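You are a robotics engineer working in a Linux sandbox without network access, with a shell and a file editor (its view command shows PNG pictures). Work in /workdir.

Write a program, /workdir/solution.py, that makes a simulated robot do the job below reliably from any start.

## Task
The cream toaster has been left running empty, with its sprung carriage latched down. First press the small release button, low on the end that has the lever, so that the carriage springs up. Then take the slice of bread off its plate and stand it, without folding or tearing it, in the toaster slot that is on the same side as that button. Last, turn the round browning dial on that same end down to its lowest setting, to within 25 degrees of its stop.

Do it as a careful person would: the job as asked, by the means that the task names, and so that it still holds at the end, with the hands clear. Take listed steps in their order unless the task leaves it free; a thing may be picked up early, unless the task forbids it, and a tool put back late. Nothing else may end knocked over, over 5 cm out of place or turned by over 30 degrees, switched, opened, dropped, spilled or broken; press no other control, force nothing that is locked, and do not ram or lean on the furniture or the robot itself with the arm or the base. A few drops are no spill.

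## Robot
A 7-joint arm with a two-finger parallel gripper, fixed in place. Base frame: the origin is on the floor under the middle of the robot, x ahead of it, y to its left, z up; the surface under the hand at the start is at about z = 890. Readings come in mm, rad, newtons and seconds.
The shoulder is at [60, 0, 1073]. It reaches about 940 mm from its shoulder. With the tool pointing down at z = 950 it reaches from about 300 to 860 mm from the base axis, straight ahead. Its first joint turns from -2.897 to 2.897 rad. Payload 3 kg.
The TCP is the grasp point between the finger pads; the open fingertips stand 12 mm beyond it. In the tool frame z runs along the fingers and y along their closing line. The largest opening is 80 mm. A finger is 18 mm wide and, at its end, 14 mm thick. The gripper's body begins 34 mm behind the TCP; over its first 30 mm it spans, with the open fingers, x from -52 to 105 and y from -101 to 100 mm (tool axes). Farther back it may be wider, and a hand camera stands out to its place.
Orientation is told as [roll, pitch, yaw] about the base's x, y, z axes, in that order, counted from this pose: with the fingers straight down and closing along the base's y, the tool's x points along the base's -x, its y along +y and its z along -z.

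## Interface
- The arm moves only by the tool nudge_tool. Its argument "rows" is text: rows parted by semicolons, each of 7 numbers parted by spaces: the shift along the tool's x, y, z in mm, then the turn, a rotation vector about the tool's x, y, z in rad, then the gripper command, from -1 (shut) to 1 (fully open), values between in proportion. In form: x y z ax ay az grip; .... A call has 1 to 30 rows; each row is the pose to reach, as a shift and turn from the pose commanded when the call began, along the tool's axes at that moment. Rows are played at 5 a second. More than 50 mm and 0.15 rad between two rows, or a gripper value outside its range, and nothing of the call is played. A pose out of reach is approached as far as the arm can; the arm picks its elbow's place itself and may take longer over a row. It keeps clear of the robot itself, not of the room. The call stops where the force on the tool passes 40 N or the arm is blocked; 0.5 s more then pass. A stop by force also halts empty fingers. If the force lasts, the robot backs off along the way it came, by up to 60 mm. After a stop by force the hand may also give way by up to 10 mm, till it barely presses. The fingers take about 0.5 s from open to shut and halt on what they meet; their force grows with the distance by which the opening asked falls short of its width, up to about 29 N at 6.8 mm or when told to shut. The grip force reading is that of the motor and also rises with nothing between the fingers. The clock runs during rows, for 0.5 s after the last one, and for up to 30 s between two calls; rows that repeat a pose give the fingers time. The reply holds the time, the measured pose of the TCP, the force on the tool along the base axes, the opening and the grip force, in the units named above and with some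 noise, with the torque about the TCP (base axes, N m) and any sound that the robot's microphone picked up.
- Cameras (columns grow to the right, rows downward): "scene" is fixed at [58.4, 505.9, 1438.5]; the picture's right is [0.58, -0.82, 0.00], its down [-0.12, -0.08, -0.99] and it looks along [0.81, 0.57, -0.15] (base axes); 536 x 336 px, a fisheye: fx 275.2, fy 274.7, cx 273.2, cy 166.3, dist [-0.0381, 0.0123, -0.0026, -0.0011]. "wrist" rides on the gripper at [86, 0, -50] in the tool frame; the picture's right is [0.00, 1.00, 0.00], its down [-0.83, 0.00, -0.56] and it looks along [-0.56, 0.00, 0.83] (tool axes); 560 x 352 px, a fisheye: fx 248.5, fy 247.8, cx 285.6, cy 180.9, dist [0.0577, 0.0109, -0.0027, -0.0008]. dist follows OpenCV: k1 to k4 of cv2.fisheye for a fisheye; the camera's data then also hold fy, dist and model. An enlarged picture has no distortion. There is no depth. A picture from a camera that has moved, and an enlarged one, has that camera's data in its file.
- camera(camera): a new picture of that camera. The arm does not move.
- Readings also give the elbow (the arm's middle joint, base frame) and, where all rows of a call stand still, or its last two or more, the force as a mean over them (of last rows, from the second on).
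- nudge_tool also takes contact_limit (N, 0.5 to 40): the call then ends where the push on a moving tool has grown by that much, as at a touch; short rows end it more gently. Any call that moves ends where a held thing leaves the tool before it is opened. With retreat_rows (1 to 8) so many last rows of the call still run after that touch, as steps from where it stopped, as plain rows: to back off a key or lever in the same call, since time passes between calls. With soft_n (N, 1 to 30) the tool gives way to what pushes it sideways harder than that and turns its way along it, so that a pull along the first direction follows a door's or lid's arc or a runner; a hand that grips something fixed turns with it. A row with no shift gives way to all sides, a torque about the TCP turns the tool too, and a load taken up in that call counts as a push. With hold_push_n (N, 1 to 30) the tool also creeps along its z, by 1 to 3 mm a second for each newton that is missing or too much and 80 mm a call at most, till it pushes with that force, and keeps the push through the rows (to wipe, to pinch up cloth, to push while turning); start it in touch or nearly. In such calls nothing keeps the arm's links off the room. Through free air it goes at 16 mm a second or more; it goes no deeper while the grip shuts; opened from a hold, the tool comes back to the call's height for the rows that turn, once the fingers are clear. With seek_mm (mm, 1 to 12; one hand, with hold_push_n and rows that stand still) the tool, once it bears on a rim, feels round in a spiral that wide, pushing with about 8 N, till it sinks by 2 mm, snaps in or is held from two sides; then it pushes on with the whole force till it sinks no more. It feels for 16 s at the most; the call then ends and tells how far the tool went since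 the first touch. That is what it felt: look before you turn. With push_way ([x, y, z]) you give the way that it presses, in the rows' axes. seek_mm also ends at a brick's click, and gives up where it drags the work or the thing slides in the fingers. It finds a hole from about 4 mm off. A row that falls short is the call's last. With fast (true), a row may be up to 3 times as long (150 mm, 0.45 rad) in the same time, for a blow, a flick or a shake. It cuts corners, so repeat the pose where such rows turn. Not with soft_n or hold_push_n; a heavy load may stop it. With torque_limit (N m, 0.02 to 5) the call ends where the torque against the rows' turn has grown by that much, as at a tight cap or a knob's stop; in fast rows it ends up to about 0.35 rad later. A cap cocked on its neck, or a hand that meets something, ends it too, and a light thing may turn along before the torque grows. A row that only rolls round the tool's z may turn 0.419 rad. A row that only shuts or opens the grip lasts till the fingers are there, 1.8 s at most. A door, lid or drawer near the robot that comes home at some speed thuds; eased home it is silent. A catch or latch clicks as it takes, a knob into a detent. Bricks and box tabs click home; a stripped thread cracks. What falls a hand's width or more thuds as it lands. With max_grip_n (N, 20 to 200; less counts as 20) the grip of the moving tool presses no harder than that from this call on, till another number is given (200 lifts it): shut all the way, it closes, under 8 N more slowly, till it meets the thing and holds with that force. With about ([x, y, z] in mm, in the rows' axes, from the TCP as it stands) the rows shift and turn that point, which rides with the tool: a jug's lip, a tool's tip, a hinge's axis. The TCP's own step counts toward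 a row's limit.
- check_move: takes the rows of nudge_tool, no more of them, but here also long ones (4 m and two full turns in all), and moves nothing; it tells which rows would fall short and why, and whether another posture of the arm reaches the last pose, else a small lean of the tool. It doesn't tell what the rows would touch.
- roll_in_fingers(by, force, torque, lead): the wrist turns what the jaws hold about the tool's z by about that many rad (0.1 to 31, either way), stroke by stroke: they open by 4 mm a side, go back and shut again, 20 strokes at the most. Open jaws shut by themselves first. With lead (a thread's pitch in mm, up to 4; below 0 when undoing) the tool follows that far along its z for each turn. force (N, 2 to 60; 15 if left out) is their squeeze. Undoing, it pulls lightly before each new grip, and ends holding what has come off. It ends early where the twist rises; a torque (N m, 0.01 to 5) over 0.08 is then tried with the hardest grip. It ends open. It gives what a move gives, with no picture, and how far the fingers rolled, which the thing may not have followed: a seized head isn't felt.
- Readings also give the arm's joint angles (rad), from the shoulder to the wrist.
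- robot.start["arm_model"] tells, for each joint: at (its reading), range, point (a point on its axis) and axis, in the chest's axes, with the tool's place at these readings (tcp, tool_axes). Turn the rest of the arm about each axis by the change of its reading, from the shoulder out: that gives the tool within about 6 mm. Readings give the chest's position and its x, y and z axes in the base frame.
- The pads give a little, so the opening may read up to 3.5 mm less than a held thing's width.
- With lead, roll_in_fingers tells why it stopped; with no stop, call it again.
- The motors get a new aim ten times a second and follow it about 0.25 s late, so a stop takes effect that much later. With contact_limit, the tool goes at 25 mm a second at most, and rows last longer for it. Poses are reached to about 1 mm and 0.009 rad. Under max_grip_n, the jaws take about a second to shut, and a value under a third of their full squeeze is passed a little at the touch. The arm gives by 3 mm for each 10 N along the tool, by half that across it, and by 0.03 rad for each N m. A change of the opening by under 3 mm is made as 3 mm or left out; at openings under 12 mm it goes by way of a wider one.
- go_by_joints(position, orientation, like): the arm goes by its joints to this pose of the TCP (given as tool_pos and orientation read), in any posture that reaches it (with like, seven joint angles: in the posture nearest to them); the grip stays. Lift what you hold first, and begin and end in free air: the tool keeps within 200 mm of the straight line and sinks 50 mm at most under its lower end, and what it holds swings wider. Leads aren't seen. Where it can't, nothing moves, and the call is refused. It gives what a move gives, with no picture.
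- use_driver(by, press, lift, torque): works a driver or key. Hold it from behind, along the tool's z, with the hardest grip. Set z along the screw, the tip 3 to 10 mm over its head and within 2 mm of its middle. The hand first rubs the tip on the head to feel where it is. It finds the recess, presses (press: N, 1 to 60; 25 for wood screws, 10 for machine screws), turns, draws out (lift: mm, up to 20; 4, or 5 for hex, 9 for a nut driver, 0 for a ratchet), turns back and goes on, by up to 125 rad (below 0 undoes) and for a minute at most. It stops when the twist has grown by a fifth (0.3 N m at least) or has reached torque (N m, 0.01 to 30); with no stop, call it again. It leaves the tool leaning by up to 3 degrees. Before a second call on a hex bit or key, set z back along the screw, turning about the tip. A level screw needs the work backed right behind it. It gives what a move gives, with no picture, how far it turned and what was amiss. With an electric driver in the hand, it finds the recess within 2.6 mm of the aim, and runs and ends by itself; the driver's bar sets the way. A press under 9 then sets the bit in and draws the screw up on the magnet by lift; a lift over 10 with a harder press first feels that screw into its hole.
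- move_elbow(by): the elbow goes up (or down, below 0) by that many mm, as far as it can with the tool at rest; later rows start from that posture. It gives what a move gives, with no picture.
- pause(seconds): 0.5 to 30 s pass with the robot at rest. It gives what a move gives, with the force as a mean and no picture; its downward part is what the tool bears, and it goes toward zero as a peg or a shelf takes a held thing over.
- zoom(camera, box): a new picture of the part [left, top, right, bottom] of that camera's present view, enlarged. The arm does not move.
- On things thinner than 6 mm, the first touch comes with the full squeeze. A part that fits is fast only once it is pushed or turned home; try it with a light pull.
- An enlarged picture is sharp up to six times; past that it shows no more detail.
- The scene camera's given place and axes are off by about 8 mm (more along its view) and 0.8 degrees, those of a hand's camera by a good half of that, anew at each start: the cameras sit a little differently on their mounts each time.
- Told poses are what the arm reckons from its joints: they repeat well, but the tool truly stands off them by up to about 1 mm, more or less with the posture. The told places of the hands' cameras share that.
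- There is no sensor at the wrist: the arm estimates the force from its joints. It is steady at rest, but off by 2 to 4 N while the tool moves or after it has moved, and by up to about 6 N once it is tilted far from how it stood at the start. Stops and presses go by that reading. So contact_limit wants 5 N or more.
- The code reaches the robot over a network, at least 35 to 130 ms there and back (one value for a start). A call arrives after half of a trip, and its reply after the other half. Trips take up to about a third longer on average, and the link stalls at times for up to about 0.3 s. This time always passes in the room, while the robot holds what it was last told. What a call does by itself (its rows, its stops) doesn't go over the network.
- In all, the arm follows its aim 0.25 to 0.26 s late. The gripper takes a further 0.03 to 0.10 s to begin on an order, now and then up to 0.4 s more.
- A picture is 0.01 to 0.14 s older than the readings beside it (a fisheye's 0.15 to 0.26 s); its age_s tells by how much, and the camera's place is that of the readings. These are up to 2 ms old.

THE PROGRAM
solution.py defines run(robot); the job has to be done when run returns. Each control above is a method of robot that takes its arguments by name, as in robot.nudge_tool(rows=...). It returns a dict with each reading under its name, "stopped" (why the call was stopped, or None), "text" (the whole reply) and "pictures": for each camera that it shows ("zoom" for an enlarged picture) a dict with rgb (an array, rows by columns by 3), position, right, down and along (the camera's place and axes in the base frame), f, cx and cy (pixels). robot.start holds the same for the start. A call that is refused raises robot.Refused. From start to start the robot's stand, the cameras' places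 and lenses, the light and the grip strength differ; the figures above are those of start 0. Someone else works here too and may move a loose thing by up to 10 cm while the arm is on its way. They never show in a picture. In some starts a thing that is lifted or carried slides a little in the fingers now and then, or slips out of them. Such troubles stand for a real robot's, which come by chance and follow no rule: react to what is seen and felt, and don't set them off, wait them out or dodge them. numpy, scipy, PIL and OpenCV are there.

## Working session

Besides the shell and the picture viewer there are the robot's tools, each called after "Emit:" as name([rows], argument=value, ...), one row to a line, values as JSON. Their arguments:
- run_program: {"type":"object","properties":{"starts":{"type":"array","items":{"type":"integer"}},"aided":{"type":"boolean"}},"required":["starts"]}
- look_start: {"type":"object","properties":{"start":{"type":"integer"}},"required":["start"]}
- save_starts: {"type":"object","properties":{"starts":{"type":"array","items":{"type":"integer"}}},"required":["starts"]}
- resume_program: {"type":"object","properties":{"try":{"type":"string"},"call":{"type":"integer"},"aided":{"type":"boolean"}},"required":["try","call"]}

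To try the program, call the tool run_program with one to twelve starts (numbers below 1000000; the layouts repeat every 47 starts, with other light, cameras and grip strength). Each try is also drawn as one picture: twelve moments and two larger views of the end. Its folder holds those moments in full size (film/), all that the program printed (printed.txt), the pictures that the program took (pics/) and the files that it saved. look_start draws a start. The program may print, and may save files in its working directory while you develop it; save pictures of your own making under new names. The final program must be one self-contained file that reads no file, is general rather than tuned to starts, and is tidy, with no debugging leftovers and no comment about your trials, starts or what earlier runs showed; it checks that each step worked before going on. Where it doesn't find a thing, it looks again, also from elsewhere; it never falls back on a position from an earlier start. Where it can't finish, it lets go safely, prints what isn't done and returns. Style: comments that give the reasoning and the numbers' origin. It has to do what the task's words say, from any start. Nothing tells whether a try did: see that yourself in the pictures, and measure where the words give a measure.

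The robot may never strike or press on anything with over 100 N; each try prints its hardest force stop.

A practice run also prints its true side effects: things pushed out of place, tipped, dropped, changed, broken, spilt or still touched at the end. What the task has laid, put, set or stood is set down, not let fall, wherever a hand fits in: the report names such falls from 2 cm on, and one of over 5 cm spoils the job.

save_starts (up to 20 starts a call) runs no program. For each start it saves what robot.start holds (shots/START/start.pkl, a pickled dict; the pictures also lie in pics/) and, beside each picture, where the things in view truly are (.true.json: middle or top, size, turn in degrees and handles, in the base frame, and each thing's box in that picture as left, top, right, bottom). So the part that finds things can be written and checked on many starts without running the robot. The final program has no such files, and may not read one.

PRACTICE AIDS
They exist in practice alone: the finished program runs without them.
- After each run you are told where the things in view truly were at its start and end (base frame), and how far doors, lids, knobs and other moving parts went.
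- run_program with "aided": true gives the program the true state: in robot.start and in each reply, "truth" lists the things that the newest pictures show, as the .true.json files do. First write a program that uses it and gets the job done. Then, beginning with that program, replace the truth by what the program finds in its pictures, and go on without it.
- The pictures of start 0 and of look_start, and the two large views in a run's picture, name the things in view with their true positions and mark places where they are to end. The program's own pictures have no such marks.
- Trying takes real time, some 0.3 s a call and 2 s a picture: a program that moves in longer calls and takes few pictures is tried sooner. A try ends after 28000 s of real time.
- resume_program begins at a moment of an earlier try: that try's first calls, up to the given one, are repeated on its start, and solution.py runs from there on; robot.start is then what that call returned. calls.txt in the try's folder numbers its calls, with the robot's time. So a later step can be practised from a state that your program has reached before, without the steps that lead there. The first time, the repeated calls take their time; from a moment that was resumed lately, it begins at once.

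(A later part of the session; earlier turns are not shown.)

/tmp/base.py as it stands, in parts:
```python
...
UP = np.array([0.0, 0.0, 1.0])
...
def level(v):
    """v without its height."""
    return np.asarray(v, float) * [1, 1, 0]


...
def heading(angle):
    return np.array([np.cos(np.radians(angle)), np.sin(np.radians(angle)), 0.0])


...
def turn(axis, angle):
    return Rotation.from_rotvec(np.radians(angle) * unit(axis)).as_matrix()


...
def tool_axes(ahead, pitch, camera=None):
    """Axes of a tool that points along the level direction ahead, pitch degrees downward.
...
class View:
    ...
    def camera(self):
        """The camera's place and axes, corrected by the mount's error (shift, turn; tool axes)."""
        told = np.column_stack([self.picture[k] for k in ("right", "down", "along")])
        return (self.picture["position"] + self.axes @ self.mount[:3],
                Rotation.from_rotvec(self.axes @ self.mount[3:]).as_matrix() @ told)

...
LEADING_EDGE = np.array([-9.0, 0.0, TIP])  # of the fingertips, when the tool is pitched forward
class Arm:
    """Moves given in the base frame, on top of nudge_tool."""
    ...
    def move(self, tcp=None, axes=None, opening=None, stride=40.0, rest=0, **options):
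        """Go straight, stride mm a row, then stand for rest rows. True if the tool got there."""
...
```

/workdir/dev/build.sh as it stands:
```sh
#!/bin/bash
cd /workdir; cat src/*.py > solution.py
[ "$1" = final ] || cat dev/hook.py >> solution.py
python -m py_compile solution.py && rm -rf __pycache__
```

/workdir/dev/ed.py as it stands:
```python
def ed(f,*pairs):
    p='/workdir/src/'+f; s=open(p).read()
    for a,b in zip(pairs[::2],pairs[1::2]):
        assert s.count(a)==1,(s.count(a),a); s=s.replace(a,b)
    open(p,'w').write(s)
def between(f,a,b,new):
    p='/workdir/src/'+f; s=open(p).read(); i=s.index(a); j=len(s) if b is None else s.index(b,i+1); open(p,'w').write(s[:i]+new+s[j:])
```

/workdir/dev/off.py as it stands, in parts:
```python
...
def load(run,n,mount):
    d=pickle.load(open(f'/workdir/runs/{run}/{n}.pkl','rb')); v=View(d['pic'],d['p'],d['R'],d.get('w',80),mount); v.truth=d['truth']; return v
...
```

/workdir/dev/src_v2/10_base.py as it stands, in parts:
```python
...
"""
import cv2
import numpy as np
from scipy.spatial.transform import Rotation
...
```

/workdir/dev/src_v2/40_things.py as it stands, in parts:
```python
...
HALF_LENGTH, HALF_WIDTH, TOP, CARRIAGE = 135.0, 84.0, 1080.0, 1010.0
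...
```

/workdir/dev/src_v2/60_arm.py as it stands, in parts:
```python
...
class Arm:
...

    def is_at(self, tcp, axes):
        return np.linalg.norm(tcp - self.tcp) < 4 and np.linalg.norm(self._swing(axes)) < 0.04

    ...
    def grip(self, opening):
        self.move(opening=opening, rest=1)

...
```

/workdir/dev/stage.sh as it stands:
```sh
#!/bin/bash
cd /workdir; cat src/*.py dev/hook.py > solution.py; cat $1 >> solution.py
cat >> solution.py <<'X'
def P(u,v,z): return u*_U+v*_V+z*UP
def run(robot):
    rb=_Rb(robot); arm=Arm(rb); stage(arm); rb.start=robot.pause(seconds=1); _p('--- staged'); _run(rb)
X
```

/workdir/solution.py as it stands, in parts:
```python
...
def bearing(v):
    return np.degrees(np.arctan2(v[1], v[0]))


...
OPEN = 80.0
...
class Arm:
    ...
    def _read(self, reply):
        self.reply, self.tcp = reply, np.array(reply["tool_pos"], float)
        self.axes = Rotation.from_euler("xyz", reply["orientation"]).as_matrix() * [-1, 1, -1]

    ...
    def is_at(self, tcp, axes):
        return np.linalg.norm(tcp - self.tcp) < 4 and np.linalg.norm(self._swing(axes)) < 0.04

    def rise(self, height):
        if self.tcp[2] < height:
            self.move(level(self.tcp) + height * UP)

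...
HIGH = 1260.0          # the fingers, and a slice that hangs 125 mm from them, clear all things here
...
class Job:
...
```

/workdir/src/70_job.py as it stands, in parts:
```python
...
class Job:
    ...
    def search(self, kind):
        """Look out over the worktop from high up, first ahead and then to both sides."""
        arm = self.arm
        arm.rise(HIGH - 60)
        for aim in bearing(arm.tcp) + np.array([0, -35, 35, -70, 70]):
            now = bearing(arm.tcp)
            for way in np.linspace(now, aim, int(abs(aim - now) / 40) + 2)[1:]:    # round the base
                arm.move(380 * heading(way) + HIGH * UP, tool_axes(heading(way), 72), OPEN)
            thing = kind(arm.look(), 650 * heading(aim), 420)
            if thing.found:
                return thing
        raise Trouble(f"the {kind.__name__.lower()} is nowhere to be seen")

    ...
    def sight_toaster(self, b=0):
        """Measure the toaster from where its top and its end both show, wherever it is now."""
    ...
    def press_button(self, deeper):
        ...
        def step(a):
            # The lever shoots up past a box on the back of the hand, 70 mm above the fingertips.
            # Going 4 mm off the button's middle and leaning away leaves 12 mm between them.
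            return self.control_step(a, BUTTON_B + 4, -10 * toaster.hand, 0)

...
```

```bash
cd /workdir; cat > /tmp/mk3.sh <<'X'
mk(){ cp /tmp/base.py solution.py; cat >> solution.py <<E

def run(robot):
    arm=Arm(robot)
    def truth():
        t=robot.camera(camera='wrist')['truth']; t=t['things'] if isinstance(t,dict) else t
        return {x['name']:x for x in t}
    I=heading(45); S=heading(135); F=np.array([460.7,602.3,0])-135*I
    def pose(a,b,z,p=50,yaw=0,sw=0):
        R=turn(I,sw)@tool_axes(heading(45+yaw),p)
        return F+a*I+b*S+z*UP-R@LEADING_EDGE,R,0
    piv0=None
    for (b,p,yaw,sw,z) in $1:
        arm.move(*pose(-50,b,950,p,yaw,sw),rest=1)
        T=truth(); piv=np.array(T['toaster browning dial']['pivot'])
        if piv0 is None: piv0=piv; F0=F.copy()
        F=F0+level(piv-piv0)
        arm.move(*pose(-28,b,z,p,yaw,sw),stride=15,rest=2)
        arm.move(*pose(-9,b,z,p,yaw,sw),stride=5,contact_limit=8)
        f0=np.array(arm.reply['force'])
        for a in np.arange(-8,1):
            arm.move(*pose(a,b,z,p,yaw,sw),rest=1)
            if 'heard' in arm.reply['text'] or arm.reply['stopped']: break
        h=[l for l in arm.reply['text'].split('\n') if 'heard' in l]
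        df=arm.reply['force']-f0
        print((b,p,yaw,sw,z),'a',a,h,(arm.reply['stopped'] or '')[17:70],'df',np.round([df@I,df@S,df[2]],1),'shift',np.round([(F-F0)@I,(F-F0)@S],1))
        arm.move(*pose(-60,b,950,p,yaw,sw),stride=20)
        arm.move(*pose(-70,0,1085))
        T=truth(); lv=T.get('toaster lever',{}).get('now')
        if lv is None or lv>5: print('   lever',lv)
        arm.move(*pose(-8,0,1085)); arm.move(*pose(-8,0,1062),stride=10)
        arm.move(*pose(-8,0,$2),stride=6,rest=1)
        if 'heard' not in arm.reply['text'] or arm.reply['stopped']: print('   latch?',arm.reply['force'],arm.reply['stopped'],arm.tcp[2])
        arm.move(*pose(-8,0,1010),stride=10); arm.move(*pose(-70,0,1010))
E
}
X
source /tmp/mk3.sh; mk "[(33,50,1.5,0,929),(33,50,1.5,0,929),(30,50,0,0,929),(27,50,0,0,929),(24,50,0,0,929),(33,50,4,0,929),(33,52,0,0,929)]" 981
```

```text
(no output)
```

Emit:
resume_program(try="037_start29", call=21, aided=true)

```text
start 29: the program ran to its end; ended at 193 s after 136 calls; force stops 0; side effects: none; picture: runs/045_start29/film.png
truly, at the start (base frame, mm): toaster cancel button middle [343.0, 527.0, 928.0], slid to -0.0 (shut 0.0, open 2.0); slice of bread middle [473.0, 204.0, 903.0]; toaster browning dial middle [383.0, 482.0, 928.0], turned to 100.0 degrees (shut 0.0, open 250.0); toaster lever middle [439.0, 581.0, 941.0], slid to 75.2 (shut 0.0, open 76.0); toaster middle [461.0, 602.0, 985.0], turned -45.0 degrees; dish paste tub middle [64.0, 629.0, 908.0], turned -45.0 degrees; kettle switch middle [291.0, 747.0, 928.0], turned to 0.0 degrees (shut 0.0, open 14.0); kettle lid middle [322.0, 852.0, 1105.0], turned to -0.0 degrees (shut 0.0, open 82.0)
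truly, at the end (base frame, mm): toaster cancel button middle [343.0, 527.0, 928.0], slid to -0.0 (shut 0.0, open 2.0); slice of bread middle [473.0, 204.0, 903.0]; toaster browning dial middle [383.0, 482.0, 928.0], turned to 100.0 degrees (shut 0.0, open 250.0); toaster lever middle [439.0, 580.0, 941.0], slid to 75.4 (shut 0.0, open 76.0); toaster middle [461.0, 602.0, 985.0], turned -45.0 degrees; kettle switch middle [291.0, 747.0, 928.0], turned to 0.0 degrees (shut 0.0, open 14.0); side plate middle [474.0, 205.0, 900.0], turned -45.0 degrees; dish paste tub middle [64.0, 629.0, 908.0], turned -45.0 degrees; kettle middle [342.0, 832.0, 1004.0], turned -45.0 degrees; kettle lid middle [322.0, 852.0, 1105.0], turned to -0.0 degrees (shut 0.0, open 82.0); sandwich pack cover middle [686.0, 312.0, 939.0], turned -51.0 degrees; ham sandwich middle [689.0, 315.0, 916.0]; still water bottle middle [721.0, 481.0, 996.0], turned -45.0 degrees; kettle base middle [320.0, 854.0, 901.0], turned -45.0 degrees; sandwich pack middle [689.0, 315.0, 894.0], turned -51.0 degrees; lid middle [721.0, 481.0, 1100.0], turned -45.0 degrees
truly, parts that move: toaster cancel button slides from 0 (shut) to 2 (open) mm: -0 at the start, -0 to 1.8 on the way, -0 at the end; toaster browning dial turns from 0 (shut) to 250 (open) degrees: 100 at the start, 100 to 100 on the way, 100 at the end; toaster lever slides from 0 (shut) to 76 (open) mm: 75.2 at the start, -0 to 76 on the way, 75.4 at the end; kettle switch turns from 0 (shut) to 14 (open) degrees: 0 at the start, 0 to 0 on the way, 0 at the end; kettle lid turns from 0 (shut) to 82 (open) degrees: -0 at the start, -0 to -0 on the way, -0 at the end; spray bottle trigger turns from 0 (shut) to 20 (open) degrees: -0 at the start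, -0 to -0 on the way, -0 at the end
(33, 50, 1.5, 0, 929) a -2 ['heard: pop, click']  df [0.6 0.3 0.6] shift [0. 0.]
   latch? [1.2, -1.7, 20.9] None 993.0
(33, 50, 1.5, 0, 929) a -1 ['heard: pop, click']  df [-2.4  0.1 -1.5] shift [0. 0.]
   latch? [0.6, -0.5, 21.6] None 992.9
(30, 50, 0, 0, 929) a -1 ['heard: pop, click']  df [-3.5  1.8 -1.6] shift [0. 0.]
   latch? [1.1, -1.4, 18.4] None 992.9
(27, 50, 0, 0, 929) a -2 ['heard: pop, click']  df [-4.  -1.3  2.7] shift [0. 0.]
   latch? [0.4, -2.9, 21.9] None 993.2
(24, 50, 0, 0, 929) a -1 ['heard: pop, click']  df [-2.6 -0.4  3.7] shift [0. 0.]
   lever 75.4
   latch? [1.2, -1.3, 18.4] None 993.1
(33, 50, 4, 0, 929) a -3 ['heard: click, pop']  df [ 1.3  0.7 -0.6] shift [0. 0.]
   latch? [0.7, -1.9, 22.3] None 993.0
(33, 52, 0, 0, 929) a -1 ['heard: pop, click']  df [-1.6  0.1 -0.8] shift [0. 0.]
   latch? [0.9, -1.8, 19.6] None 992.9
```

```bash
cd /workdir; sed -i "s/if 'heard' not in arm.reply\['text'\] or arm.reply\['stopped'\]: print/if arm.reply['stopped']: print/; s/^        print((b,p,yaw,sw,z),'a',a,h,/        if arm.reply['stopped'] or not h or abs(df).max()>5: print((b,p,yaw,sw,z),'a',a,h,/" /tmp/mk3.sh; source /tmp/mk3.sh; mk "[(round(32.5+1.5*np.random.rand(),1),50,round(2*np.random.rand(),1),sw,round(929+np.random.rand(),1)) for k in range(45) for sw in (0,-10)]" 984; grep -n "print" solution.py | cut -c1-140
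```

```text
302:        """The level distance of point from the toaster's footprint."""
955:            print(f"Not done: {', '.join(name for name, _ in steps[done:])} ({trouble}).")
982:        if arm.reply['stopped'] or not h or abs(df).max()>5: print((b,p,yaw,sw,z),'a',a,h,(arm.reply['stopped'] or '')[17:70],'df',np.ro
986:        if lv is None or lv>5: print('   lever',lv)
989:        if arm.reply['stopped']: print('   latch?',arm.reply['force'],arm.reply['stopped'],arm.tcp[2])
```

Emit:
resume_program(try="037_start29", call=21, aided=true)

```text
start 29: the program ran to its end; ended at 2036 s after 1677 calls; force stops 5, the hardest at 40 N; side effects: none; picture: runs/046_start29/film.png
truly, at the start (base frame, mm): toaster cancel button middle [343.0, 527.0, 928.0], slid to -0.0 (shut 0.0, open 2.0); slice of bread middle [473.0, 204.0, 903.0]; toaster browning dial middle [383.0, 482.0, 928.0], turned to 100.0 degrees (shut 0.0, open 250.0); toaster lever middle [439.0, 581.0, 941.0], slid to 75.2 (shut 0.0, open 76.0); toaster middle [461.0, 602.0, 985.0], turned -45.0 degrees; dish paste tub middle [64.0, 629.0, 908.0], turned -45.0 degrees; kettle switch middle [291.0, 747.0, 928.0], turned to 0.0 degrees (shut 0.0, open 14.0); kettle lid middle [322.0, 852.0, 1105.0], turned to -0.0 degrees (shut 0.0, open 82.0)
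truly, at the end (base frame, mm): toaster cancel button middle [345.0, 524.0, 928.0], slid to -0.0 (shut 0.0, open 2.0); slice of bread middle [473.0, 204.0, 903.0]; toaster browning dial middle [385.0, 480.0, 928.0], turned to 100.0 degrees (shut 0.0, open 250.0); toaster lever middle [440.0, 579.0, 941.0], slid to 75.4 (shut 0.0, open 76.0); toaster middle [462.0, 601.0, 985.0], turned -44.0 degrees; kettle switch middle [291.0, 747.0, 928.0], turned to 0.0 degrees (shut 0.0, open 14.0); side plate middle [474.0, 205.0, 900.0], turned -45.0 degrees; dish paste tub middle [64.0, 629.0, 908.0], turned -45.0 degrees; kettle middle [342.0, 832.0, 1004.0], turned -45.0 degrees; sandwich pack cover middle [686.0, 312.0, 939.0], turned -51.0 degrees; ham sandwich middle [689.0, 315.0, 916.0]; kettle lid middle [322.0, 852.0, 1105.0], turned to -0.0 degrees (shut 0.0, open 82.0); still water bottle middle [721.0, 481.0, 996.0], turned -45.0 degrees; sandwich pack middle [689.0, 315.0, 894.0], turned -51.0 degrees; kettle base middle [320.0, 854.0, 901.0], turned -45.0 degrees; lid middle [721.0, 481.0, 1100.0], turned -45.0 degrees
truly, parts that move: toaster cancel button slides from 0 (shut) to 2 (open) mm: -0 at the start, -0 to 2 on the way, -0 at the end; toaster browning dial turns from 0 (shut) to 250 (open) degrees: 100 at the start, 100 to 100 on the way, 100 at the end; toaster lever slides from 0 (shut) to 76 (open) mm: 75.2 at the start, -0 to 76 on the way, 75.4 at the end; kettle switch turns from 0 (shut) to 14 (open) degrees: 0 at the start, 0 to 0 on the way, 0 at the end; kettle lid turns from 0 (shut) to 82 (open) degrees: -0 at the start, -0 to -0 on the way, -0 at the end; spray bottle trigger turns from 0 (shut) to 20 (open) degrees: -0 at the start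, -0 to -0 on the way, -0 at the end
   latch? [1.6, 1.1, 4.1] stopped in row 14: the force on the tool passed its limit at 40 N (the readings are from after the stop); the commanded pose is now the measured one 993.4
   latch? [1.1, 0.6, 2.4] stopped in row 15: the force on the tool passed its limit at 40 N (the readings are from after the stop); the commanded pose is now the measured one 993.5
   latch? [0.7, 0.5, 0.5] stopped in row 14: the force on the tool passed its limit at 40 N (the readings are from after the stop); the commanded pose is now the measured one 993.5
   latch? [1.5, 1.5, 0.7] stopped in row 14: the force on the tool passed its limit at 40 N (the readings are from after the stop); the commanded pose is now the measured one 993.3
   latch? [1.1, -1.1, 1.6] stopped in row 14: the force on the tool passed its limit at 40 N (the readings are from after the stop); the commanded pose is now the measured one 993.3
```

```bash
cd /workdir; python - <<'E'
import sys; sys.path.insert(0,'dev')
from ed import *
ed('70_job.py','''            # The lever shoots up past a box on the back of the hand, 70 mm above the fingertips.
            # Going 4 mm off the button's middle and leaning away leaves 12 mm between them.
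''','''            # The lever shoots up past a box on the back of the hand, 60 mm above the fingertips.
            # Going 4 mm off the button's middle and leaning away leaves over 10 mm between them.
''')
E
cat > /tmp/s.py <<'E'
def stage(arm):
    arm.opening=3; arm.grip(14)
E
dev/stage.sh /tmp/s.py
```

```text
(no output)
```

Emit:
resume_program(try="019_start21", call=66, aided=true)

```text
start 21: the program ran to its end; ended at 242 s after 107 calls; force stops 0; side effects: none; picture: runs/047_start21/film.png
truly, at the start (base frame, mm): toaster cancel button middle [378.0, 562.0, 928.0], slid to -0.0 (shut 0.0, open 2.0); slice of bread middle [509.0, 240.0, 903.0]; left toaster slot top [476.0, 658.0, 935.0], turned 45.0 degrees; toaster browning dial middle [418.0, 517.0, 928.0], turned to 100.0 degrees (shut 0.0, open 250.0); dish paste tub middle [99.0, 665.0, 908.0], turned -45.0 degrees; kettle switch middle [326.0, 782.0, 928.0], turned to 0.0 degrees (shut 0.0, open 14.0); toaster lever middle [474.0, 616.0, 941.0], slid to 75.2 (shut 0.0, open 76.0); toaster middle [496.0, 638.0, 985.0], turned -45.0 degrees; kettle lid middle [357.0, 888.0, 1105.0], turned to -0.0 degrees (shut 0.0, open 82.0)
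truly, at the end (base frame, mm): toaster cancel button middle [380.0, 560.0, 928.0], slid to -0.0 (shut 0.0, open 2.0); slice of bread middle [465.0, 635.0, 1060.0]; toaster browning dial middle [420.0, 516.0, 928.0], turned to 0.0 degrees (shut 0.0, open 250.0); toaster lever middle [475.0, 615.0, 1016.0], slid to -0.0 (shut 0.0, open 76.0); toaster middle [497.0, 637.0, 985.0], turned -44.0 degrees; side plate middle [509.0, 241.0, 900.0], turned -45.0 degrees; dish paste tub middle [99.0, 665.0, 908.0], turned -45.0 degrees; kettle switch middle [326.0, 782.0, 928.0], turned to 0.0 degrees (shut 0.0, open 14.0); lid middle [756.0, 516.0, 1100.0], turned -45.0 degrees; sandwich pack cover middle [722.0, 348.0, 939.0], turned -51.0 degrees; ham sandwich middle [724.0, 350.0, 916.0]; still water bottle middle [756.0, 516.0, 996.0], turned -45.0 degrees
truly, parts that move: toaster cancel button slides from 0 (shut) to 2 (open) mm: -0 at the start, -0 to 0.7 on the way, -0 at the end; toaster browning dial turns from 0 (shut) to 250 (open) degrees: 100 at the start, -0 to 100 on the way, 0 at the end; kettle switch turns from 0 (shut) to 14 (open) degrees: 0 at the start, 0 to 0 on the way, 0 at the end; toaster lever slides from 0 (shut) to 76 (open) mm: 75.2 at the start, -0 to 75.2 on the way, -0 at the end; kettle lid turns from 0 (shut) to 82 (open) degrees: -0 at the start, -0 to -0 on the way, -0 at the end; top drawer slides from 0 (shut) to 380 (open) mm: 0 at the start, 0 to 0 on the way, 0 at the end; worktop light switch turns from -9 (shut) to 9 (open) degrees: 9 at the start, 9 to 9 on the way, 9 at the end; spray bottle trigger turns from 0 (shut) to 20 (open) degrees: -0 at the start, -0 to -0 on the way, -0 at the end
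```

Emit:
resume_program(try="019_start19", call=72, aided=true)

```text
start 19: the program ran to its end; ended at 247 s after 107 calls; force stops 0; side effects: none; picture: runs/048_start19/film.png
truly, at the start (base frame, mm): toaster cancel button middle [272.0, 527.0, 928.0], slid to -0.0 (shut 0.0, open 2.0); slice of bread middle [403.0, 204.0, 903.0]; toaster browning dial middle [312.0, 482.0, 928.0], turned to 100.0 degrees (shut 0.0, open 250.0); dish paste tub middle [-7.0, 629.0, 908.0], turned -45.0 degrees
truly, at the end (base frame, mm): toaster cancel button middle [272.0, 527.0, 928.0], slid to -0.0 (shut 0.0, open 2.0); slice of bread middle [351.0, 611.0, 1059.0]; toaster browning dial middle [312.0, 482.0, 928.0], turned to 0.4 degrees (shut 0.0, open 250.0); toaster lever middle [368.0, 581.0, 1016.0], slid to -0.0 (shut 0.0, open 76.0); toaster middle [390.0, 603.0, 985.0], turned -45.0 degrees; side plate middle [403.0, 205.0, 900.0], turned -45.0 degrees; dish paste tub middle [-7.0, 629.0, 908.0], turned -45.0 degrees; kettle switch middle [220.0, 747.0, 928.0], turned to 0.0 degrees (shut 0.0, open 14.0); lid middle [650.0, 481.0, 1100.0], turned -45.0 degrees
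truly, parts that move: toaster cancel button slides from 0 (shut) to 2 (open) mm: -0 at the start, -0 to 0.6 on the way, -0 at the end; toaster browning dial turns from 0 (shut) to 250 (open) degrees: 100 at the start, 0.4 to 100 on the way, 0.4 at the end; toaster lever slides from 0 (shut) to 76 (open) mm: 75.2 at the start, -0 to 75.2 on the way, -0 at the end; kettle lid turns from 0 (shut) to 82 (open) degrees: -0 at the start, -0 to -0 on the way, -0 at the end; kettle switch turns from 0 (shut) to 14 (open) degrees: 0 at the start, 0 to 0 on the way, 0 at the end; top drawer slides from 0 (shut) to 380 (open) mm: 0 at the start, 0 to 0 on the way, 0 at the end; hood light switch turns from -9 (shut) to 9 (open) degrees: 9 at the start, 9 to 9 on the way, 9 at the end; worktop light switch turns from -9 (shut) to 9 (open) degrees: 9 at the start, 9 to 9 on the way, 9 at the end
```

```bash
cd /workdir; python dev/sum.py 047; python dev/sum.py 048
```

```text
047_start21 T24 T20 T18 T19 S.40(488,-309,262 off) S.70(487,-300,81 off) S.68(482,-302,81 off) S.80(420,-369,51 off) scoop(3.4 gf 4.3) T20 h[79.5 -1. ] T5 h[79.5 -0.8] stands True T19 
   204 SHORT [537.1, 99.6, 1030.0] [558.5, 99.8, 1151.3] 0.14 [2.8, 0.8, -2.0, 2.2, 0.8, 1.0, -0.3]
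   T24 T16 T16 dial 98.0 T20 T15 T15 dial -4.0 
   242 SHORT [543.6, 61.4, 1180.0] [543.8, 61.7, 1124.0] 0.00 [1.8, -0.1, -0.6, 2.0, 2.7, -0.6, -2.5]
  
048_start19 [99 ['heard: thud'] None [479.6, 19.9, 1259.2] w 13.4 gf 0.0] T17 T17 T16 T18 S.83(480,56,12 off) S.90(480,56,12 off) S.91(480,56,12 off) S.88(320,128,46 off) scoop(3.4 gf 3.3) T16 h[73.5 2.8] T6 h[73.5 2.3] stands True T11 T19 T16 T16 dial 100.0 T19 T15 T15 dial 4.0
```

```bash
cd /workdir; for r in 047_start21 038_start36 038_start37 048_start19; do echo $r; grep -E "^[0-9]+ v[0-9]+|SHORT" runs/$r/log.txt | sed -E 's/ w [0-9.]+ gf [0-9.-]+//; s/, / /g' | cut -c1-110; done
```

```text
047_start21
96 v01 [345.5 -157.8 1259.9] q [1.1 -1.0 -0.4 2.4 -0.4 1.4 0.5]
106 v02 [573.7 96.7 1260.3] q [1.4 -0.2 -0.3 1.9 -0.1 1.2 0.3]
110 v03 [517.3 187.9 1179.4] q [1.4 -0.1 -0.1 1.9 -0.1 1.3 1.3]
115 v04 [519.6 7.6 1180.3] q [1.5 -0.4 -0.5 2.1 -0.1 1.3 -0.6]
118 v05 [518.9 98.0 1089.9] q [1.3 -0.3 -0.2 2.5 -0.4 0.6 0.5]
121 v06 [537.8 92.0 1030.3] q [1.2 -0.2 -0.2 2.6 -0.5 0.3 0.6]
125 v07 [374.2 63.4 1258.7] q [1.4 -0.9 -0.2 2.4 -0.2 1.3 0.3]
130 v08 [478.6 -304.4 1070.2] q [1.2 -0.2 -0.9 2.2 -0.2 1.1 0.2]
134 v09 [328.8 10.2 1149.8] q [1.3 -0.9 -0.3 2.6 -0.2 1.4 0.4]
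138 v10 [478.4 -294.0 1069.0] q [1.2 -0.2 -0.9 2.2 -0.2 1.1 0.2]
156 v11 [408.7 -364.6 1069.8] q [2.0 0.4 -2.0 2.2 0.4 1.1 -0.3]
180 v12 [582.4 -34.6 1260.6] q [2.5 0.6 -2.1 1.9 0.6 1.4 -0.4]
185 v13 [781.9 130.7 1235.2] q [2.0 0.8 -1.4 1.4 0.9 0.9 -0.2]
189 v14 [782.4 130.6 1175.4] q [2.0 0.8 -1.4 1.5 0.9 0.8 -0.2]
199 v15 [716.5 -71.1 1230.3] q [1.5 0.5 -1.1 1.3 0.8 1.5 -1.3]
203 v16 [576.7 99.3 1261.0] q [2.6 0.7 -2.0 1.8 0.7 1.4 -0.2]
204   SHORT [537.1 99.6 1030.0] [558.5 99.8 1151.3] 0.14 [2.8 0.8 -2.0 2.2 0.8 1.0 -0.3]
205 v17 [558.5 99.9 1151.4] q [2.8 0.8 -2.0 2.2 0.8 1.0 -0.3]
208 v18 [612.3 69.5 957.8] q [2.2 0.5 -1.1 2.3 1.7 0.1 -1.1]
236 v19 [537.5 98.7 1030.3] q [1.0 0.1 0.2 2.0 2.7 -0.6 -2.4]
239 v20 [613.8 63.6 957.9] q [1.4 0.3 -0.3 2.1 2.3 -0.2 -2.0]
242   SHORT [543.6 61.4 1180.0] [543.8 61.7 1124.0] 0.00 [1.8 -0.1 -0.6 2.0 2.7 -0.6 -2.5]
038_start36
3 v01 [290.2 -245.8 1259.8] q [0.1 -0.9 0.0 2.5 0.0 1.3 -0.0]
10 v02 [96.4 -366.1 1260.5] q [-0.3 -0.9 -0.2 2.4 -0.2 1.3 0.1]
20 v03 [377.8 -35.1 1260.8] q [0.4 -0.9 0.2 2.4 0.2 1.3 -0.1]
28 v04 [519.0 42.9 1260.1] q [0.4 -0.4 0.5 2.1 0.2 1.2 0.0]
31 v05 [460.9 134.5 1179.9] q [0.3 -0.5 0.8 2.2 0.3 1.3 0.9]
36 v06 [461.4 -45.7 1179.8] q [0.6 -0.5 0.2 2.3 0.2 1.3 -0.9]
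39 v07 [461.7 44.1 1089.4] q [0.5 -0.7 0.5 2.7 0.4 0.6 -0.1]
42 v08 [487.8 49.1 1030.8] q [0.5 -0.5 0.6 2.8 0.4 0.3 -0.0]
45 v09 [564.8 49.6 957.6] q [-1.0 -0.2 2.0 2.7 -0.0 -0.3 0.3]
56 v10 [488.9 48.5 1030.4] q [0.4 -0.5 0.7 2.8 0.5 0.3 -0.1]
60 v11 [378.3 37.2 1259.6] q [0.5 -0.9 0.3 2.4 0.3 1.3 -0.2]
65 v12 [471.0 -233.4 1069.8] q [0.1 -0.2 0.3 2.3 0.1 1.0 -0.0]
69 v13 [496.6 -218.4 999.4] q [0.2 -0.1 0.2 2.4 0.0 0.9 -1.3]
86 v14 [430.4 -288.3 1070.3] q [-0.0 -0.3 0.2 2.4 0.1 1.0 -0.0]
91 v15 [389.8 -349.8 1018.8] q [-0.1 -0.0 -0.1 2.3 0.8 1.3 -0.8]
113 v16 [530.3 -80.5 1259.2] q [0.3 -0.4 0.3 2.0 0.2 1.2 -0.2]
119 v17 [731.7 81.9 1235.6] q [0.2 0.1 0.8 1.8 -0.4 0.6 0.4]
123 v18 [731.8 81.1 1164.1] q [0.2 0.2 0.8 1.9 -0.5 0.5 0.5]
134 v19 [666.3 -117.9 1231.1] q [-0.0 0.1 0.6 1.6 0.2 1.3 -1.2]
138 v20 [526.9 50.6 1259.6] q [-0.0 -0.5 0.8 2.0 0.4 1.3 -0.1]
141 v21 [485.9 50.8 1030.9] q [0.2 -0.6 0.9 2.7 0.8 0.4 -0.3]
145 v22 [563.9 18.9 957.6] q [-1.2 -0.1 2.1 2.7 0.1 -0.3 0.1]
174 v23 [489.1 48.9 1029.5] q [0.6 -0.4 0.4 2.8 0.2 0.2 0.1]
178 v24 [564.1 19.1 958.8] q [-1.1 -0.1 2.0 2.7 -0.1 -0.3 0.3]
182   SHORT [493.3 17.4 1180.0] [494.0 17.3 1136.2] 0.01 [-1.7 0.3 2.9 2.2 2.6 -0.6 -2.5]
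038_start37
3 v01 [299.2 -233.9 1260.8] q [0.1 -0.9 0.0 2.4 0.0 1.3 0.0]
11 v02 [110.5 -363.1 1259.2] q [-0.2 -0.9 -0.2 2.4 -0.2 1.3 0.1]
21 v03 [379.7 -19.5 1260.5] q [0.5 -0.9 0.2 2.4 0.2 1.3 -0.1]
30 v04 [586.7 103.9 1259.8] q [0.4 -0.2 0.6 1.8 0.0 1.2 0.2]
33 v05 [519.9 194.7 1179.9] q [0.4 -0.2 0.8 1.9 0.0 1.3 1.2]
38 v06 [516.1 16.2 1179.6] q [0.5 -0.3 0.3 2.1 0.2 1.3 -0.8]
41 v07 [518.5 104.7 1089.9] q [0.4 -0.4 0.7 2.5 0.2 0.6 0.2]
44 v08 [538.4 97.7 1030.1] q [0.3 -0.3 0.8 2.6 0.1 0.2 0.2]
47 v09 [613.5 100.6 957.9] q [-1.2 -0.3 2.2 2.5 -0.3 -0.2 0.7]
58 v10 [538.6 101.8 1030.4] q [0.3 -0.3 0.8 2.6 0.1 0.2 0.3]
63 v11 [373.8 70.6 1260.4] q [0.6 -0.9 0.3 2.4 0.3 1.3 -0.1]
68 v12 [518.2 -185.3 1071.7] q [0.3 -0.2 0.2 2.2 0.0 1.0 0.0]
73 v13 [544.5 -169.1 998.9] q [0.3 0.0 0.2 2.3 0.0 0.9 -1.2]
88 v14 [478.6 -239.4 1069.5] q [0.1 -0.2 0.2 2.3 0.1 1.0 -0.0]
93 v15 [435.5 -293.9 1018.0] q [0.1 -0.1 -0.2 2.4 1.0 1.1 -0.6]
114 v16 [578.2 -28.6 1259.5] q [0.4 -0.2 0.3 1.9 0.1 1.2 -0.0]
120 v17 [782.0 131.9 1235.5] q [0.5 0.4 0.6 1.5 -0.5 0.8 0.5]
124 v18 [781.4 132.7 1166.0] q [0.6 0.4 0.6 1.6 -0.6 0.6 0.6]
135 v19 [716.3 -69.0 1230.0] q [0.1 0.3 0.7 1.4 0.1 1.3 -1.0]
139 v20 [576.4 101.2 1260.4] q [0.1 -0.3 0.9 1.8 0.2 1.2 0.1]
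142 v21 [535.7 100.1 1030.1] q [0.1 -0.3 1.0 2.6 0.4 0.3 0.1]
145 v22 [612.2 69.9 957.6] q [-1.3 -0.3 2.3 2.5 -0.0 -0.2 0.3]
174 v23 [536.5 98.9 1030.1] q [-1.1 0.3 2.2 2.5 -1.0 0.4 1.0]
176 v24 [613.3 69.1 957.4] q [-1.3 -0.3 2.1 2.4 -0.7 -0.2 0.9]
048_start19
103 v01 [379.8 15.3 1259.4] q [1.0 -0.9 -0.0 2.4 -0.1 1.3 0.2]
110 v02 [473.1 145.4 1260.5] q [1.0 -0.4 0.2 2.1 -0.0 1.3 0.4]
114 v03 [413.4 234.8 1179.5] q [1.0 -0.4 0.4 2.1 0.1 1.3 1.4]
119 v04 [412.2 56.3 1179.6] q [1.2 -0.6 -0.1 2.4 -0.0 1.3 -0.5]
122 v05 [413.2 144.8 1089.2] q [1.0 -0.6 0.3 2.7 -0.0 0.6 0.5]
125 v06 [436.4 150.2 1030.3] q [0.8 -0.5 0.5 2.8 -0.1 0.3 0.6]
129 v07 [359.6 124.2 1259.2] q [1.1 -0.8 0.1 2.4 0.0 1.2 0.1]
132 v08 [469.9 55.4 1159.8] q [1.0 -0.4 -0.0 2.2 -0.0 1.3 0.1]
135 v09 [330.2 4.5 1149.5] q [1.0 -0.9 -0.0 2.6 -0.0 1.4 0.2]
138 v10 [471.0 54.2 1158.9] q [1.0 -0.4 -0.0 2.2 -0.0 1.3 0.1]
159 v11 [308.5 125.9 1070.1] q [1.2 -0.8 0.1 2.7 0.1 1.2 0.1]
184 v12 [479.2 18.9 1260.4] q [1.6 -0.6 -0.5 2.1 -0.3 1.3 0.4]
189 v13 [679.4 174.1 1235.1] q [1.5 0.0 -0.4 1.8 -0.3 0.7 0.6]
193 v14 [679.4 174.5 1163.2] q [1.5 0.1 -0.4 2.0 -0.4 0.5 0.6]
203 v15 [615.5 -19.1 1230.2] q [1.6 -0.1 -0.8 1.8 0.2 1.2 -1.0]
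207 v16 [475.4 150.3 1259.1] q [1.5 -0.4 -0.2 2.1 -0.2 1.3 0.6]
210 v17 [435.6 149.8 1030.5] q [1.3 -0.4 -0.1 2.8 -0.7 0.4 1.0]
212 v18 [512.9 119.2 958.3] q [0.8 -0.0 0.2 2.5 -1.8 0.1 2.0]
242 v19 [437.3 147.6 1029.5] q [2.4 -0.9 -1.1 2.7 -1.4 1.0 1.4]
244 v20 [514.3 119.0 958.0] q [2.6 -0.8 -1.5 2.6 -1.9 0.8 1.6]
```

```bash
cd /workdir; tail -3 runs/038_start36/calls.txt; tail -2 runs/047_start21/calls.txt; dev/build.sh final; cat >> solution.py <<'E'

def run(robot):
    job=Job(robot); arm=job.arm
    def show(t): print(t, arm.tcp.round(), np.round(arm.reply['orientation'],2), np.round(arm.reply['joint angles'],1), arm.reply['time'], arm.reply['stopped'])
    show('start'); arm.rise(HIGH-60); show('rise')
    way=bearing(arm.tcp); spot,axes=380*heading(way)+HIGH*UP, tool_axes(heading(way),72)
    ok=arm.move(spot,axes,OPEN); show(ok)
    if not ok:
        print(arm.reply['text'][-400:])
        o=Rotation.from_matrix(axes*[-1,1,-1]).as_euler('xyz')
        arm._read(robot.go_by_joints(position=spot.tolist(),orientation=o.tolist(),like=[0.9,-0.1,0,2,0,1.3,0.9])); show(arm.is_at(spot,axes))
E
```

```text
119 178.5 s camera
120 180.3 s nudge_tool
121 181.8 s nudge_tool
172 240.5 s nudge_tool
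173 242.0 s nudge_tool
```

Emit:
resume_program(try="038_start36", call=121)

```text
start 36: the program ran to its end; ended at 195 s after 3 calls; force stops 0; side effects: none; picture: runs/049_start36/film.png
truly, at the start (base frame, mm): toaster cancel button middle [378.0, 492.0, 928.0], slid to -0.0 (shut 0.0, open 2.0); slice of bread middle [509.0, 169.0, 903.0]; left toaster slot top [477.0, 587.0, 935.0], turned 45.0 degrees; toaster browning dial middle [418.0, 447.0, 928.0], turned to 100.0 degrees (shut 0.0, open 250.0); side plate middle [509.0, 170.0, 900.0], turned -45.0 degrees; sandwich pack cover middle [722.0, 277.0, 939.0], turned -51.0 degrees; sandwich pack cover middle [797.0, 195.0, 939.0], turned -37.0 degrees; ham sandwich middle [724.0, 280.0, 916.0]; cheese sandwich middle [799.0, 197.0, 915.0]; sandwich pack middle [725.0, 279.0, 894.0], turned -51.0 degrees
truly, at the end (base frame, mm): slice of bread middle [457.0, 577.0, 1060.0]; left toaster slot top [477.0, 586.0, 1010.0], turned 45.0 degrees; toaster browning dial middle [419.0, 446.0, 928.0], turned to 0.0 degrees (shut 0.0, open 250.0); toaster lever middle [475.0, 545.0, 1016.0], slid to -0.0 (shut 0.0, open 76.0)
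truly, parts that move: toaster cancel button slides from 0 (shut) to 2 (open) mm: -0 at the start, -0 to 0.4 on the way, -0 at the end; toaster browning dial turns from 0 (shut) to 250 (open) degrees: 100 at the start, 0 to 100.2 on the way, 0 at the end; toaster lever slides from 0 (shut) to 76 (open) mm: 75.2 at the start, -0 to 75.2 on the way, -0 at the end; kettle lid turns from 0 (shut) to 82 (open) degrees: -0 at the start, -0 to -0 on the way, -0 at the end; kettle switch turns from 0 (shut) to 14 (open) degrees: 0 at the start, 0 to 0 on the way, 0 at the end; top drawer slides from 0 (shut) to 380 (open) mm: 0 at the start, 0 to 0 on the way, 0 at the end; worktop light switch turns from -9 (shut) to 9 (open) degrees: 9 at the start, 9 to 9 on the way, 9 at the end; spray bottle trigger turns from 0 (shut) to 20 (open) degrees: -0 at the start, -0 to -0 on the way, -0 at the end
start [ 337.  361. 1136.] [-0.   -0.71  0.81] [-1.7  0.3  2.9  2.2  2.6 -0.6 -2.5] 181.8 None
rise [ 337.  360. 1141.] [ 0.01 -0.71  0.81] [-1.7  0.3  2.8  2.2  2.7 -0.6 -2.5] 182.6 None
False [ 336.  358. 1142.] [ 0.01 -0.71  0.81] [-1.7  0.3  2.8  2.2  2.7 -0.6 -2.5] 183.4 None
e: 0.1
joint angles: [-1.726, 0.297, 2.838, 2.199, 2.653, -0.578, -2.543]
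elbow: [82.0, -21.1, 1398.0]
out of reach, approached as far as the arm can: row 1 (row 1: joint 3, 6 at its end (1 is at the shoulder); short by 30.0 mm and 0.087 rad)
joints allow a turn about the tool's z of: [4.538, -1.047]
chest position: [0.2, 0.2, 1073.1]
chest axes: [[1.0, 0.0, 0.0], [0.0, 1.0, 0.0], [0.0, 0.0, 1.0]]
True [ 259.  278. 1260.] [-0.   -0.31  0.82] [ 1.  -0.9 -0.   2.4 -0.1  1.3  0.2] 194.6 None
```

```bash
cd /workdir; python - <<'E'
import sys; sys.path.insert(0,'dev')
from ed import *
ed('60_arm.py','''    def is_at(self, tcp, axes):
''','''    def travel(self, tcp, axes):
        """Go through free air with the hand open. Where a joint comes to its end on the way, as
        when the wrist has flipped over, the arm goes on in the posture that it began in."""
        if self.move(tcp, axes, OPEN) or self.reply["stopped"]:
            return
        orientation = Rotation.from_matrix(axes * [-1, 1, -1]).as_euler("xyz")
        with suppress(self.robot.Refused):
            self._read(self.robot.go_by_joints(position=tcp.tolist(),
                                               orientation=orientation.tolist(),
                                               like=self.robot.start["joint angles"]))

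    def is_at(self, tcp, axes):
''')
ed('10_base.py','import cv2\n','from contextlib import suppress\n\nimport cv2\n')
ed('70_job.py','arm.move(380 * heading(way) + HIGH * UP, tool_axes(heading(way), 72), OPEN)','arm.travel(380 * heading(way) + HIGH * UP, tool_axes(heading(way), 72))')
E
python - <<'E'
import pickle,glob
s=pickle.load(open(sorted(glob.glob('/workdir/shots/*/start.pkl'))[0],'rb')); print(type(s['joint angles']))
for f in sorted(glob.glob('/workdir/shots/*/start.pkl'))[::4]: print(pickle.load(open(f,'rb'))['joint angles'])
E
dev/build.sh final; cat >> solution.py <<'E'

def run(robot):
    robot.start["joint angles"]=[0.1,-0.129,0.019,1.963,0.002,1.307,0.1]
    job=Job(robot); arm=job.arm
    def show(t): print(t, arm.tcp.round(), np.round(arm.reply['orientation'],2), np.round(arm.reply['joint angles'],1), arm.reply['time'], arm.reply['stopped'])
    show('start'); t=job.search(Toaster); show(t.merit)
E
grep -n "" runs/047_start21/calls.txt | tail -9
```

```text
<class 'list'>
[0.939, -0.129, 0.019, 1.963, 0.002, 1.307, 0.958]
[1.218, -0.084, 0.01, 1.873, 0.002, 1.353, 1.227]
[1.229, -0.244, 0.023, 2.002, 0.005, 1.384, 1.25]
[0.976, -0.471, 0.038, 2.117, 0.017, 1.496, 1.011]
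[1.395, -0.068, 0.047, 1.916, 0.003, 1.29, 1.44]
[1.314, -0.07, 0.227, 1.955, 0.016, 1.255, 1.534]
[0.942, -0.415, 0.054, 2.157, 0.023, 1.398, 0.988]
[1.299, -0.499, 0.103, 2.133, 0.049, 1.506, 1.384]
[0.129, -0.642, 0.105, 2.239, 0.063, 1.543, 0.209]
[0.766, -0.323, 0.773, 2.054, 0.232, 1.328, 1.457]
[1.087, -0.347, 0.033, 2.133, 0.014, 1.356, 1.115]
[0.885, -0.387, 0.674, 2.168, 0.25, 1.292, 1.45]
165:165 233.1 s nudge_tool
166:166 235.4 s nudge_tool
167:167 236.5 s pause
168:168 236.5 s camera
169:169 237.9 s nudge_tool
170:170 238.9 s pause
171:171 239.0 s camera
172:172 240.5 s nudge_tool
173:173 242.0 s nudge_tool
```

Emit:
resume_program(try="047_start21", call=168)

```text
start 21: the program ran to its end; ended at 245 s after 5 calls; force stops 0; side effects: none; picture: runs/050_start21/film.png
truly, at the start (base frame, mm): toaster cancel button middle [378.0, 562.0, 928.0], slid to -0.0 (shut 0.0, open 2.0); slice of bread middle [509.0, 240.0, 903.0]; left toaster slot top [476.0, 658.0, 935.0], turned 45.0 degrees; toaster browning dial middle [418.0, 517.0, 928.0], turned to 100.0 degrees (shut 0.0, open 250.0); dish paste tub middle [99.0, 665.0, 908.0], turned -45.0 degrees; kettle switch middle [326.0, 782.0, 928.0], turned to 0.0 degrees (shut 0.0, open 14.0); toaster lever middle [474.0, 616.0, 941.0], slid to 75.2 (shut 0.0, open 76.0); toaster middle [496.0, 638.0, 985.0], turned -45.0 degrees; kettle lid middle [357.0, 888.0, 1105.0], turned to -0.0 degrees (shut 0.0, open 82.0)
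truly, at the end (base frame, mm): slice of bread middle [465.0, 635.0, 1060.0]; toaster browning dial middle [420.0, 516.0, 928.0], turned to 0.0 degrees (shut 0.0, open 250.0)
truly, parts that move: toaster cancel button slides from 0 (shut) to 2 (open) mm: -0 at the start, -0 to -0 on the way, -0 at the end; toaster browning dial turns from 0 (shut) to 250 (open) degrees: 100 at the start, -0 to 100 on the way, 0 at the end; kettle switch turns from 0 (shut) to 14 (open) degrees: 0 at the start, 0 to 0 on the way, 0 at the end; toaster lever slides from 0 (shut) to 76 (open) mm: 75.2 at the start, -0 to 75.2 on the way, -0 at the end; kettle lid turns from 0 (shut) to 82 (open) degrees: -0 at the start, -0 to -0 on the way, -0 at the end; top drawer slides from 0 (shut) to 380 (open) mm: 0 at the start, 0 to 0 on the way, 0 at the end; worktop light switch turns from -9 (shut) to 9 (open) degrees: 9 at the start, 9 to 9 on the way, 9 at the end; spray bottle trigger turns from 0 (shut) to 20 (open) degrees: -0 at the start, -0 to -0 on the way, -0 at the end
start [ 310.  450. 1030.] [ 0.01 -0.52  0.78] [ 0.1 -0.1  0.   2.   0.   1.3  0.1] 236.5 None
23.31533813476563 [ 216.  312. 1260.] [ 0.   -0.32  0.96] [ 0.8 -0.9  0.2  2.4  0.1  1.3 -0. ] 244.5 None
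```

```bash
cd /workdir; cut -d' ' -f4 runs/050_start21/calls.txt | tail -5 | tr '\n' ' '; cat > /tmp/s.py <<'E'
_ins=Job.insert_slice; _first=[1]
def _i(s):
    if _first:
        _first.pop(); s.arm.rise(TOP+70); s.sight_toaster(-130); return
    _ins(s)
Job.insert_slice=_i
def stage(arm): pass
E
dev/stage.sh /tmp/s.py
```

```text
nudge_tool nudge_tool go_by_joints pause camera 
```

Emit:
run_program(starts=[19,21], aided=true)

```text
start 19: the program ran to its end; ended at 225 s after 168 calls; force stops 0; side effects: none; picture: runs/051_start19/film.png
truly, at the start (base frame, mm): toaster cancel button middle [272.0, 527.0, 928.0], slid to -0.0 (shut 0.0, open 2.0); slice of bread middle [403.0, 204.0, 903.0]; toaster browning dial middle [312.0, 482.0, 928.0], turned to 100.0 degrees (shut 0.0, open 250.0); dish paste tub middle [-7.0, 629.0, 908.0], turned -45.0 degrees
truly, at the end (base frame, mm): toaster cancel button middle [272.0, 527.0, 928.0], slid to -0.0 (shut 0.0, open 2.0); slice of bread middle [357.0, 597.0, 1060.0]; toaster browning dial middle [312.0, 482.0, 928.0], turned to 0.0 degrees (shut 0.0, open 250.0); toaster lever middle [368.0, 581.0, 1016.0], slid to -0.0 (shut 0.0, open 76.0); toaster middle [390.0, 603.0, 985.0], turned -45.0 degrees; side plate middle [403.0, 205.0, 900.0], turned -45.0 degrees; dish paste tub middle [-7.0, 629.0, 908.0], turned -45.0 degrees; kettle switch middle [220.0, 747.0, 928.0], turned to 0.0 degrees (shut 0.0, open 14.0); lid middle [650.0, 481.0, 1100.0], turned -45.0 degrees
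truly, parts that move: toaster cancel button slides from 0 (shut) to 2 (open) mm: -0 at the start, -0 to 1 on the way, -0 at the end; toaster browning dial turns from 0 (shut) to 250 (open) degrees: 100 at the start, 0 to 100 on the way, 0 at the end; toaster lever slides from 0 (shut) to 76 (open) mm: 75.2 at the start, -0 to 75.4 on the way, -0 at the end; kettle lid turns from 0 (shut) to 82 (open) degrees: -0 at the start, -0 to -0 on the way, -0 at the end; kettle switch turns from 0 (shut) to 14 (open) degrees: 0 at the start, 0 to 0 on the way, 0 at the end; top drawer slides from 0 (shut) to 380 (open) mm: 0 at the start, 0 to 0 on the way, 0 at the end; hood light switch turns from -9 (shut) to 9 (open) degrees: 9 at the start, 9 to 9 on the way, 9 at the end; worktop light switch turns from -9 (shut) to 9 (open) degrees: 9 at the start, 9 to 9 on the way, 9 at the end

start 21: the program ran to its end; ended at 207 s after 155 calls; force stops 0; side effects: none; picture: runs/051_start21/film.png
truly, at the start (base frame, mm): toaster cancel button middle [378.0, 562.0, 928.0], slid to -0.0 (shut 0.0, open 2.0); slice of bread middle [509.0, 240.0, 903.0]; left toaster slot top [476.0, 658.0, 935.0], turned 45.0 degrees; toaster browning dial middle [418.0, 517.0, 928.0], turned to 100.0 degrees (shut 0.0, open 250.0); dish paste tub middle [99.0, 665.0, 908.0], turned -45.0 degrees; kettle switch middle [326.0, 782.0, 928.0], turned to 0.0 degrees (shut 0.0, open 14.0); toaster lever middle [474.0, 616.0, 941.0], slid to 75.2 (shut 0.0, open 76.0); toaster middle [496.0, 638.0, 985.0], turned -45.0 degrees; kettle lid middle [357.0, 888.0, 1105.0], turned to -0.0 degrees (shut 0.0, open 82.0)
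truly, at the end (base frame, mm): toaster cancel button middle [379.0, 561.0, 928.0], slid to -0.0 (shut 0.0, open 2.0); slice of bread middle [464.0, 633.0, 1060.0]; toaster browning dial middle [419.0, 516.0, 928.0], turned to 0.6 degrees (shut 0.0, open 250.0); toaster lever middle [475.0, 615.0, 1016.0], slid to -0.0 (shut 0.0, open 76.0); toaster middle [496.0, 637.0, 985.0], turned -44.0 degrees; side plate middle [509.0, 241.0, 900.0], turned -45.0 degrees; dish paste tub middle [99.0, 665.0, 908.0], turned -45.0 degrees; kettle switch middle [326.0, 782.0, 928.0], turned to 0.0 degrees (shut 0.0, open 14.0); sandwich pack cover middle [722.0, 348.0, 939.0], turned -51.0 degrees; ham sandwich middle [724.0, 350.0, 916.0]; sandwich pack middle [725.0, 350.0, 894.0], turned -51.0 degrees; lid middle [756.0, 516.0, 1100.0], turned -45.0 degrees; still water bottle middle [756.0, 516.0, 996.0], turned -45.0 degrees; kettle middle [377.0, 867.0, 1004.0], turned -45.0 degrees
truly, parts that move: toaster cancel button slides from 0 (shut) to 2 (open) mm: -0 at the start, -0 to 1.8 on the way, -0 at the end; toaster browning dial turns from 0 (shut) to 250 (open) degrees: 100 at the start, 0.6 to 100 on the way, 0.6 at the end; kettle switch turns from 0 (shut) to 14 (open) degrees: 0 at the start, 0 to 0 on the way, 0 at the end; toaster lever slides from 0 (shut) to 76 (open) mm: 75.2 at the start, -0 to 75.4 on the way, -0 at the end; kettle lid turns from 0 (shut) to 82 (open) degrees: -0 at the start, -0 to -0 on the way, -0 at the end; top drawer slides from 0 (shut) to 380 (open) mm: 0 at the start, 0 to 0 on the way, 0 at the end; worktop light switch turns from -9 (shut) to 9 (open) degrees: 9 at the start, 9 to 9 on the way, 9 at the end; spray bottle trigger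 turns from 0 (shut) to 20 (open) degrees: -0 at the start, -0 to -0 on the way, -0 at the end
```

```bash
cd /workdir; python dev/sum.py 051; grep -h -E "pop" runs/051*/log.txt; grep -h -A3 pop runs/051*/log.txt | grep " v0\| v1" | cut -c1-120
```

```text
051_start19 T15 T18 T16 T18 T16 pop T18 S.27(430,-139,58) S.68(428,-139,57) S.84(428,-139,57) S.91(429,-139,57) push69 S.85(386,-187,51) scoop(3.6 gf 4.5) T16 S.79(399,-189,64) S.85(399,-189,64) S.79(401,-193,64) push9 S.82(392,-196,58) scoop(3.1 gf 2.9) T16 h[81.5 -1.8] T7 h[81.5 -2.8] stands True T16 T18 T16 T16 dial 96.0 T19 T16 T16 dial 4.0
051_start21 T22 T21 T19 T19 T15 pop T19 S.67(530,-189,57) S.88(529,-191,57) S.86(529,-191,57) push68 S.85(486,-241,57) [87 row 2: left [467.1, -265.2, 949.4] w 3.6 gf 4.4] scoop(3.6 gf 3.6) T20 S.81(499,-241,64) S.85(498,-242,64) scoop(3.6 gf 3.7) T19 h[80. -4.] T6 h[79.5 -3.9] stands True T20 T20 T16 T16 dial 98.0 T20 T16 T16 dial 2.0 
   207 SHORT [545.0, 62.5, 1180.0] [545.2, 61.5, 1044.6] 0.01 [2.5, 0.6, -1.8, 2.3, -1.8, -0.6, 2.1]
  
41   ! ['heard: click, pop'] None [549.7, 185.1, 931.6] w 0.0 gf 23.2
39   ! ['heard: pop, click'] None [650.7, 134.2, 931.4] w 0.0 gf 29.0
44 v08 [436.6, 150.6, 1030.3] w 80.0 gf 0.0 q [0.8, -0.5, 0.5, 2.8, -0.1, 0.3, 0.6]
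42 v08 [539.5, 101.0, 1030.3] w 79.6 gf 0.1 q [1.2, -0.2, -0.2, 2.6, -0.6, 0.3, 0.8]
```

```bash
cd /workdir; dev/build.sh final; wc -l solution.py; awk 'length>100' solution.py; grep -n -i -E "DEV|pickle|open\(|truth" solution.py; cp solution.py /tmp/clean_v3.py
```

```text
970 solution.py
```

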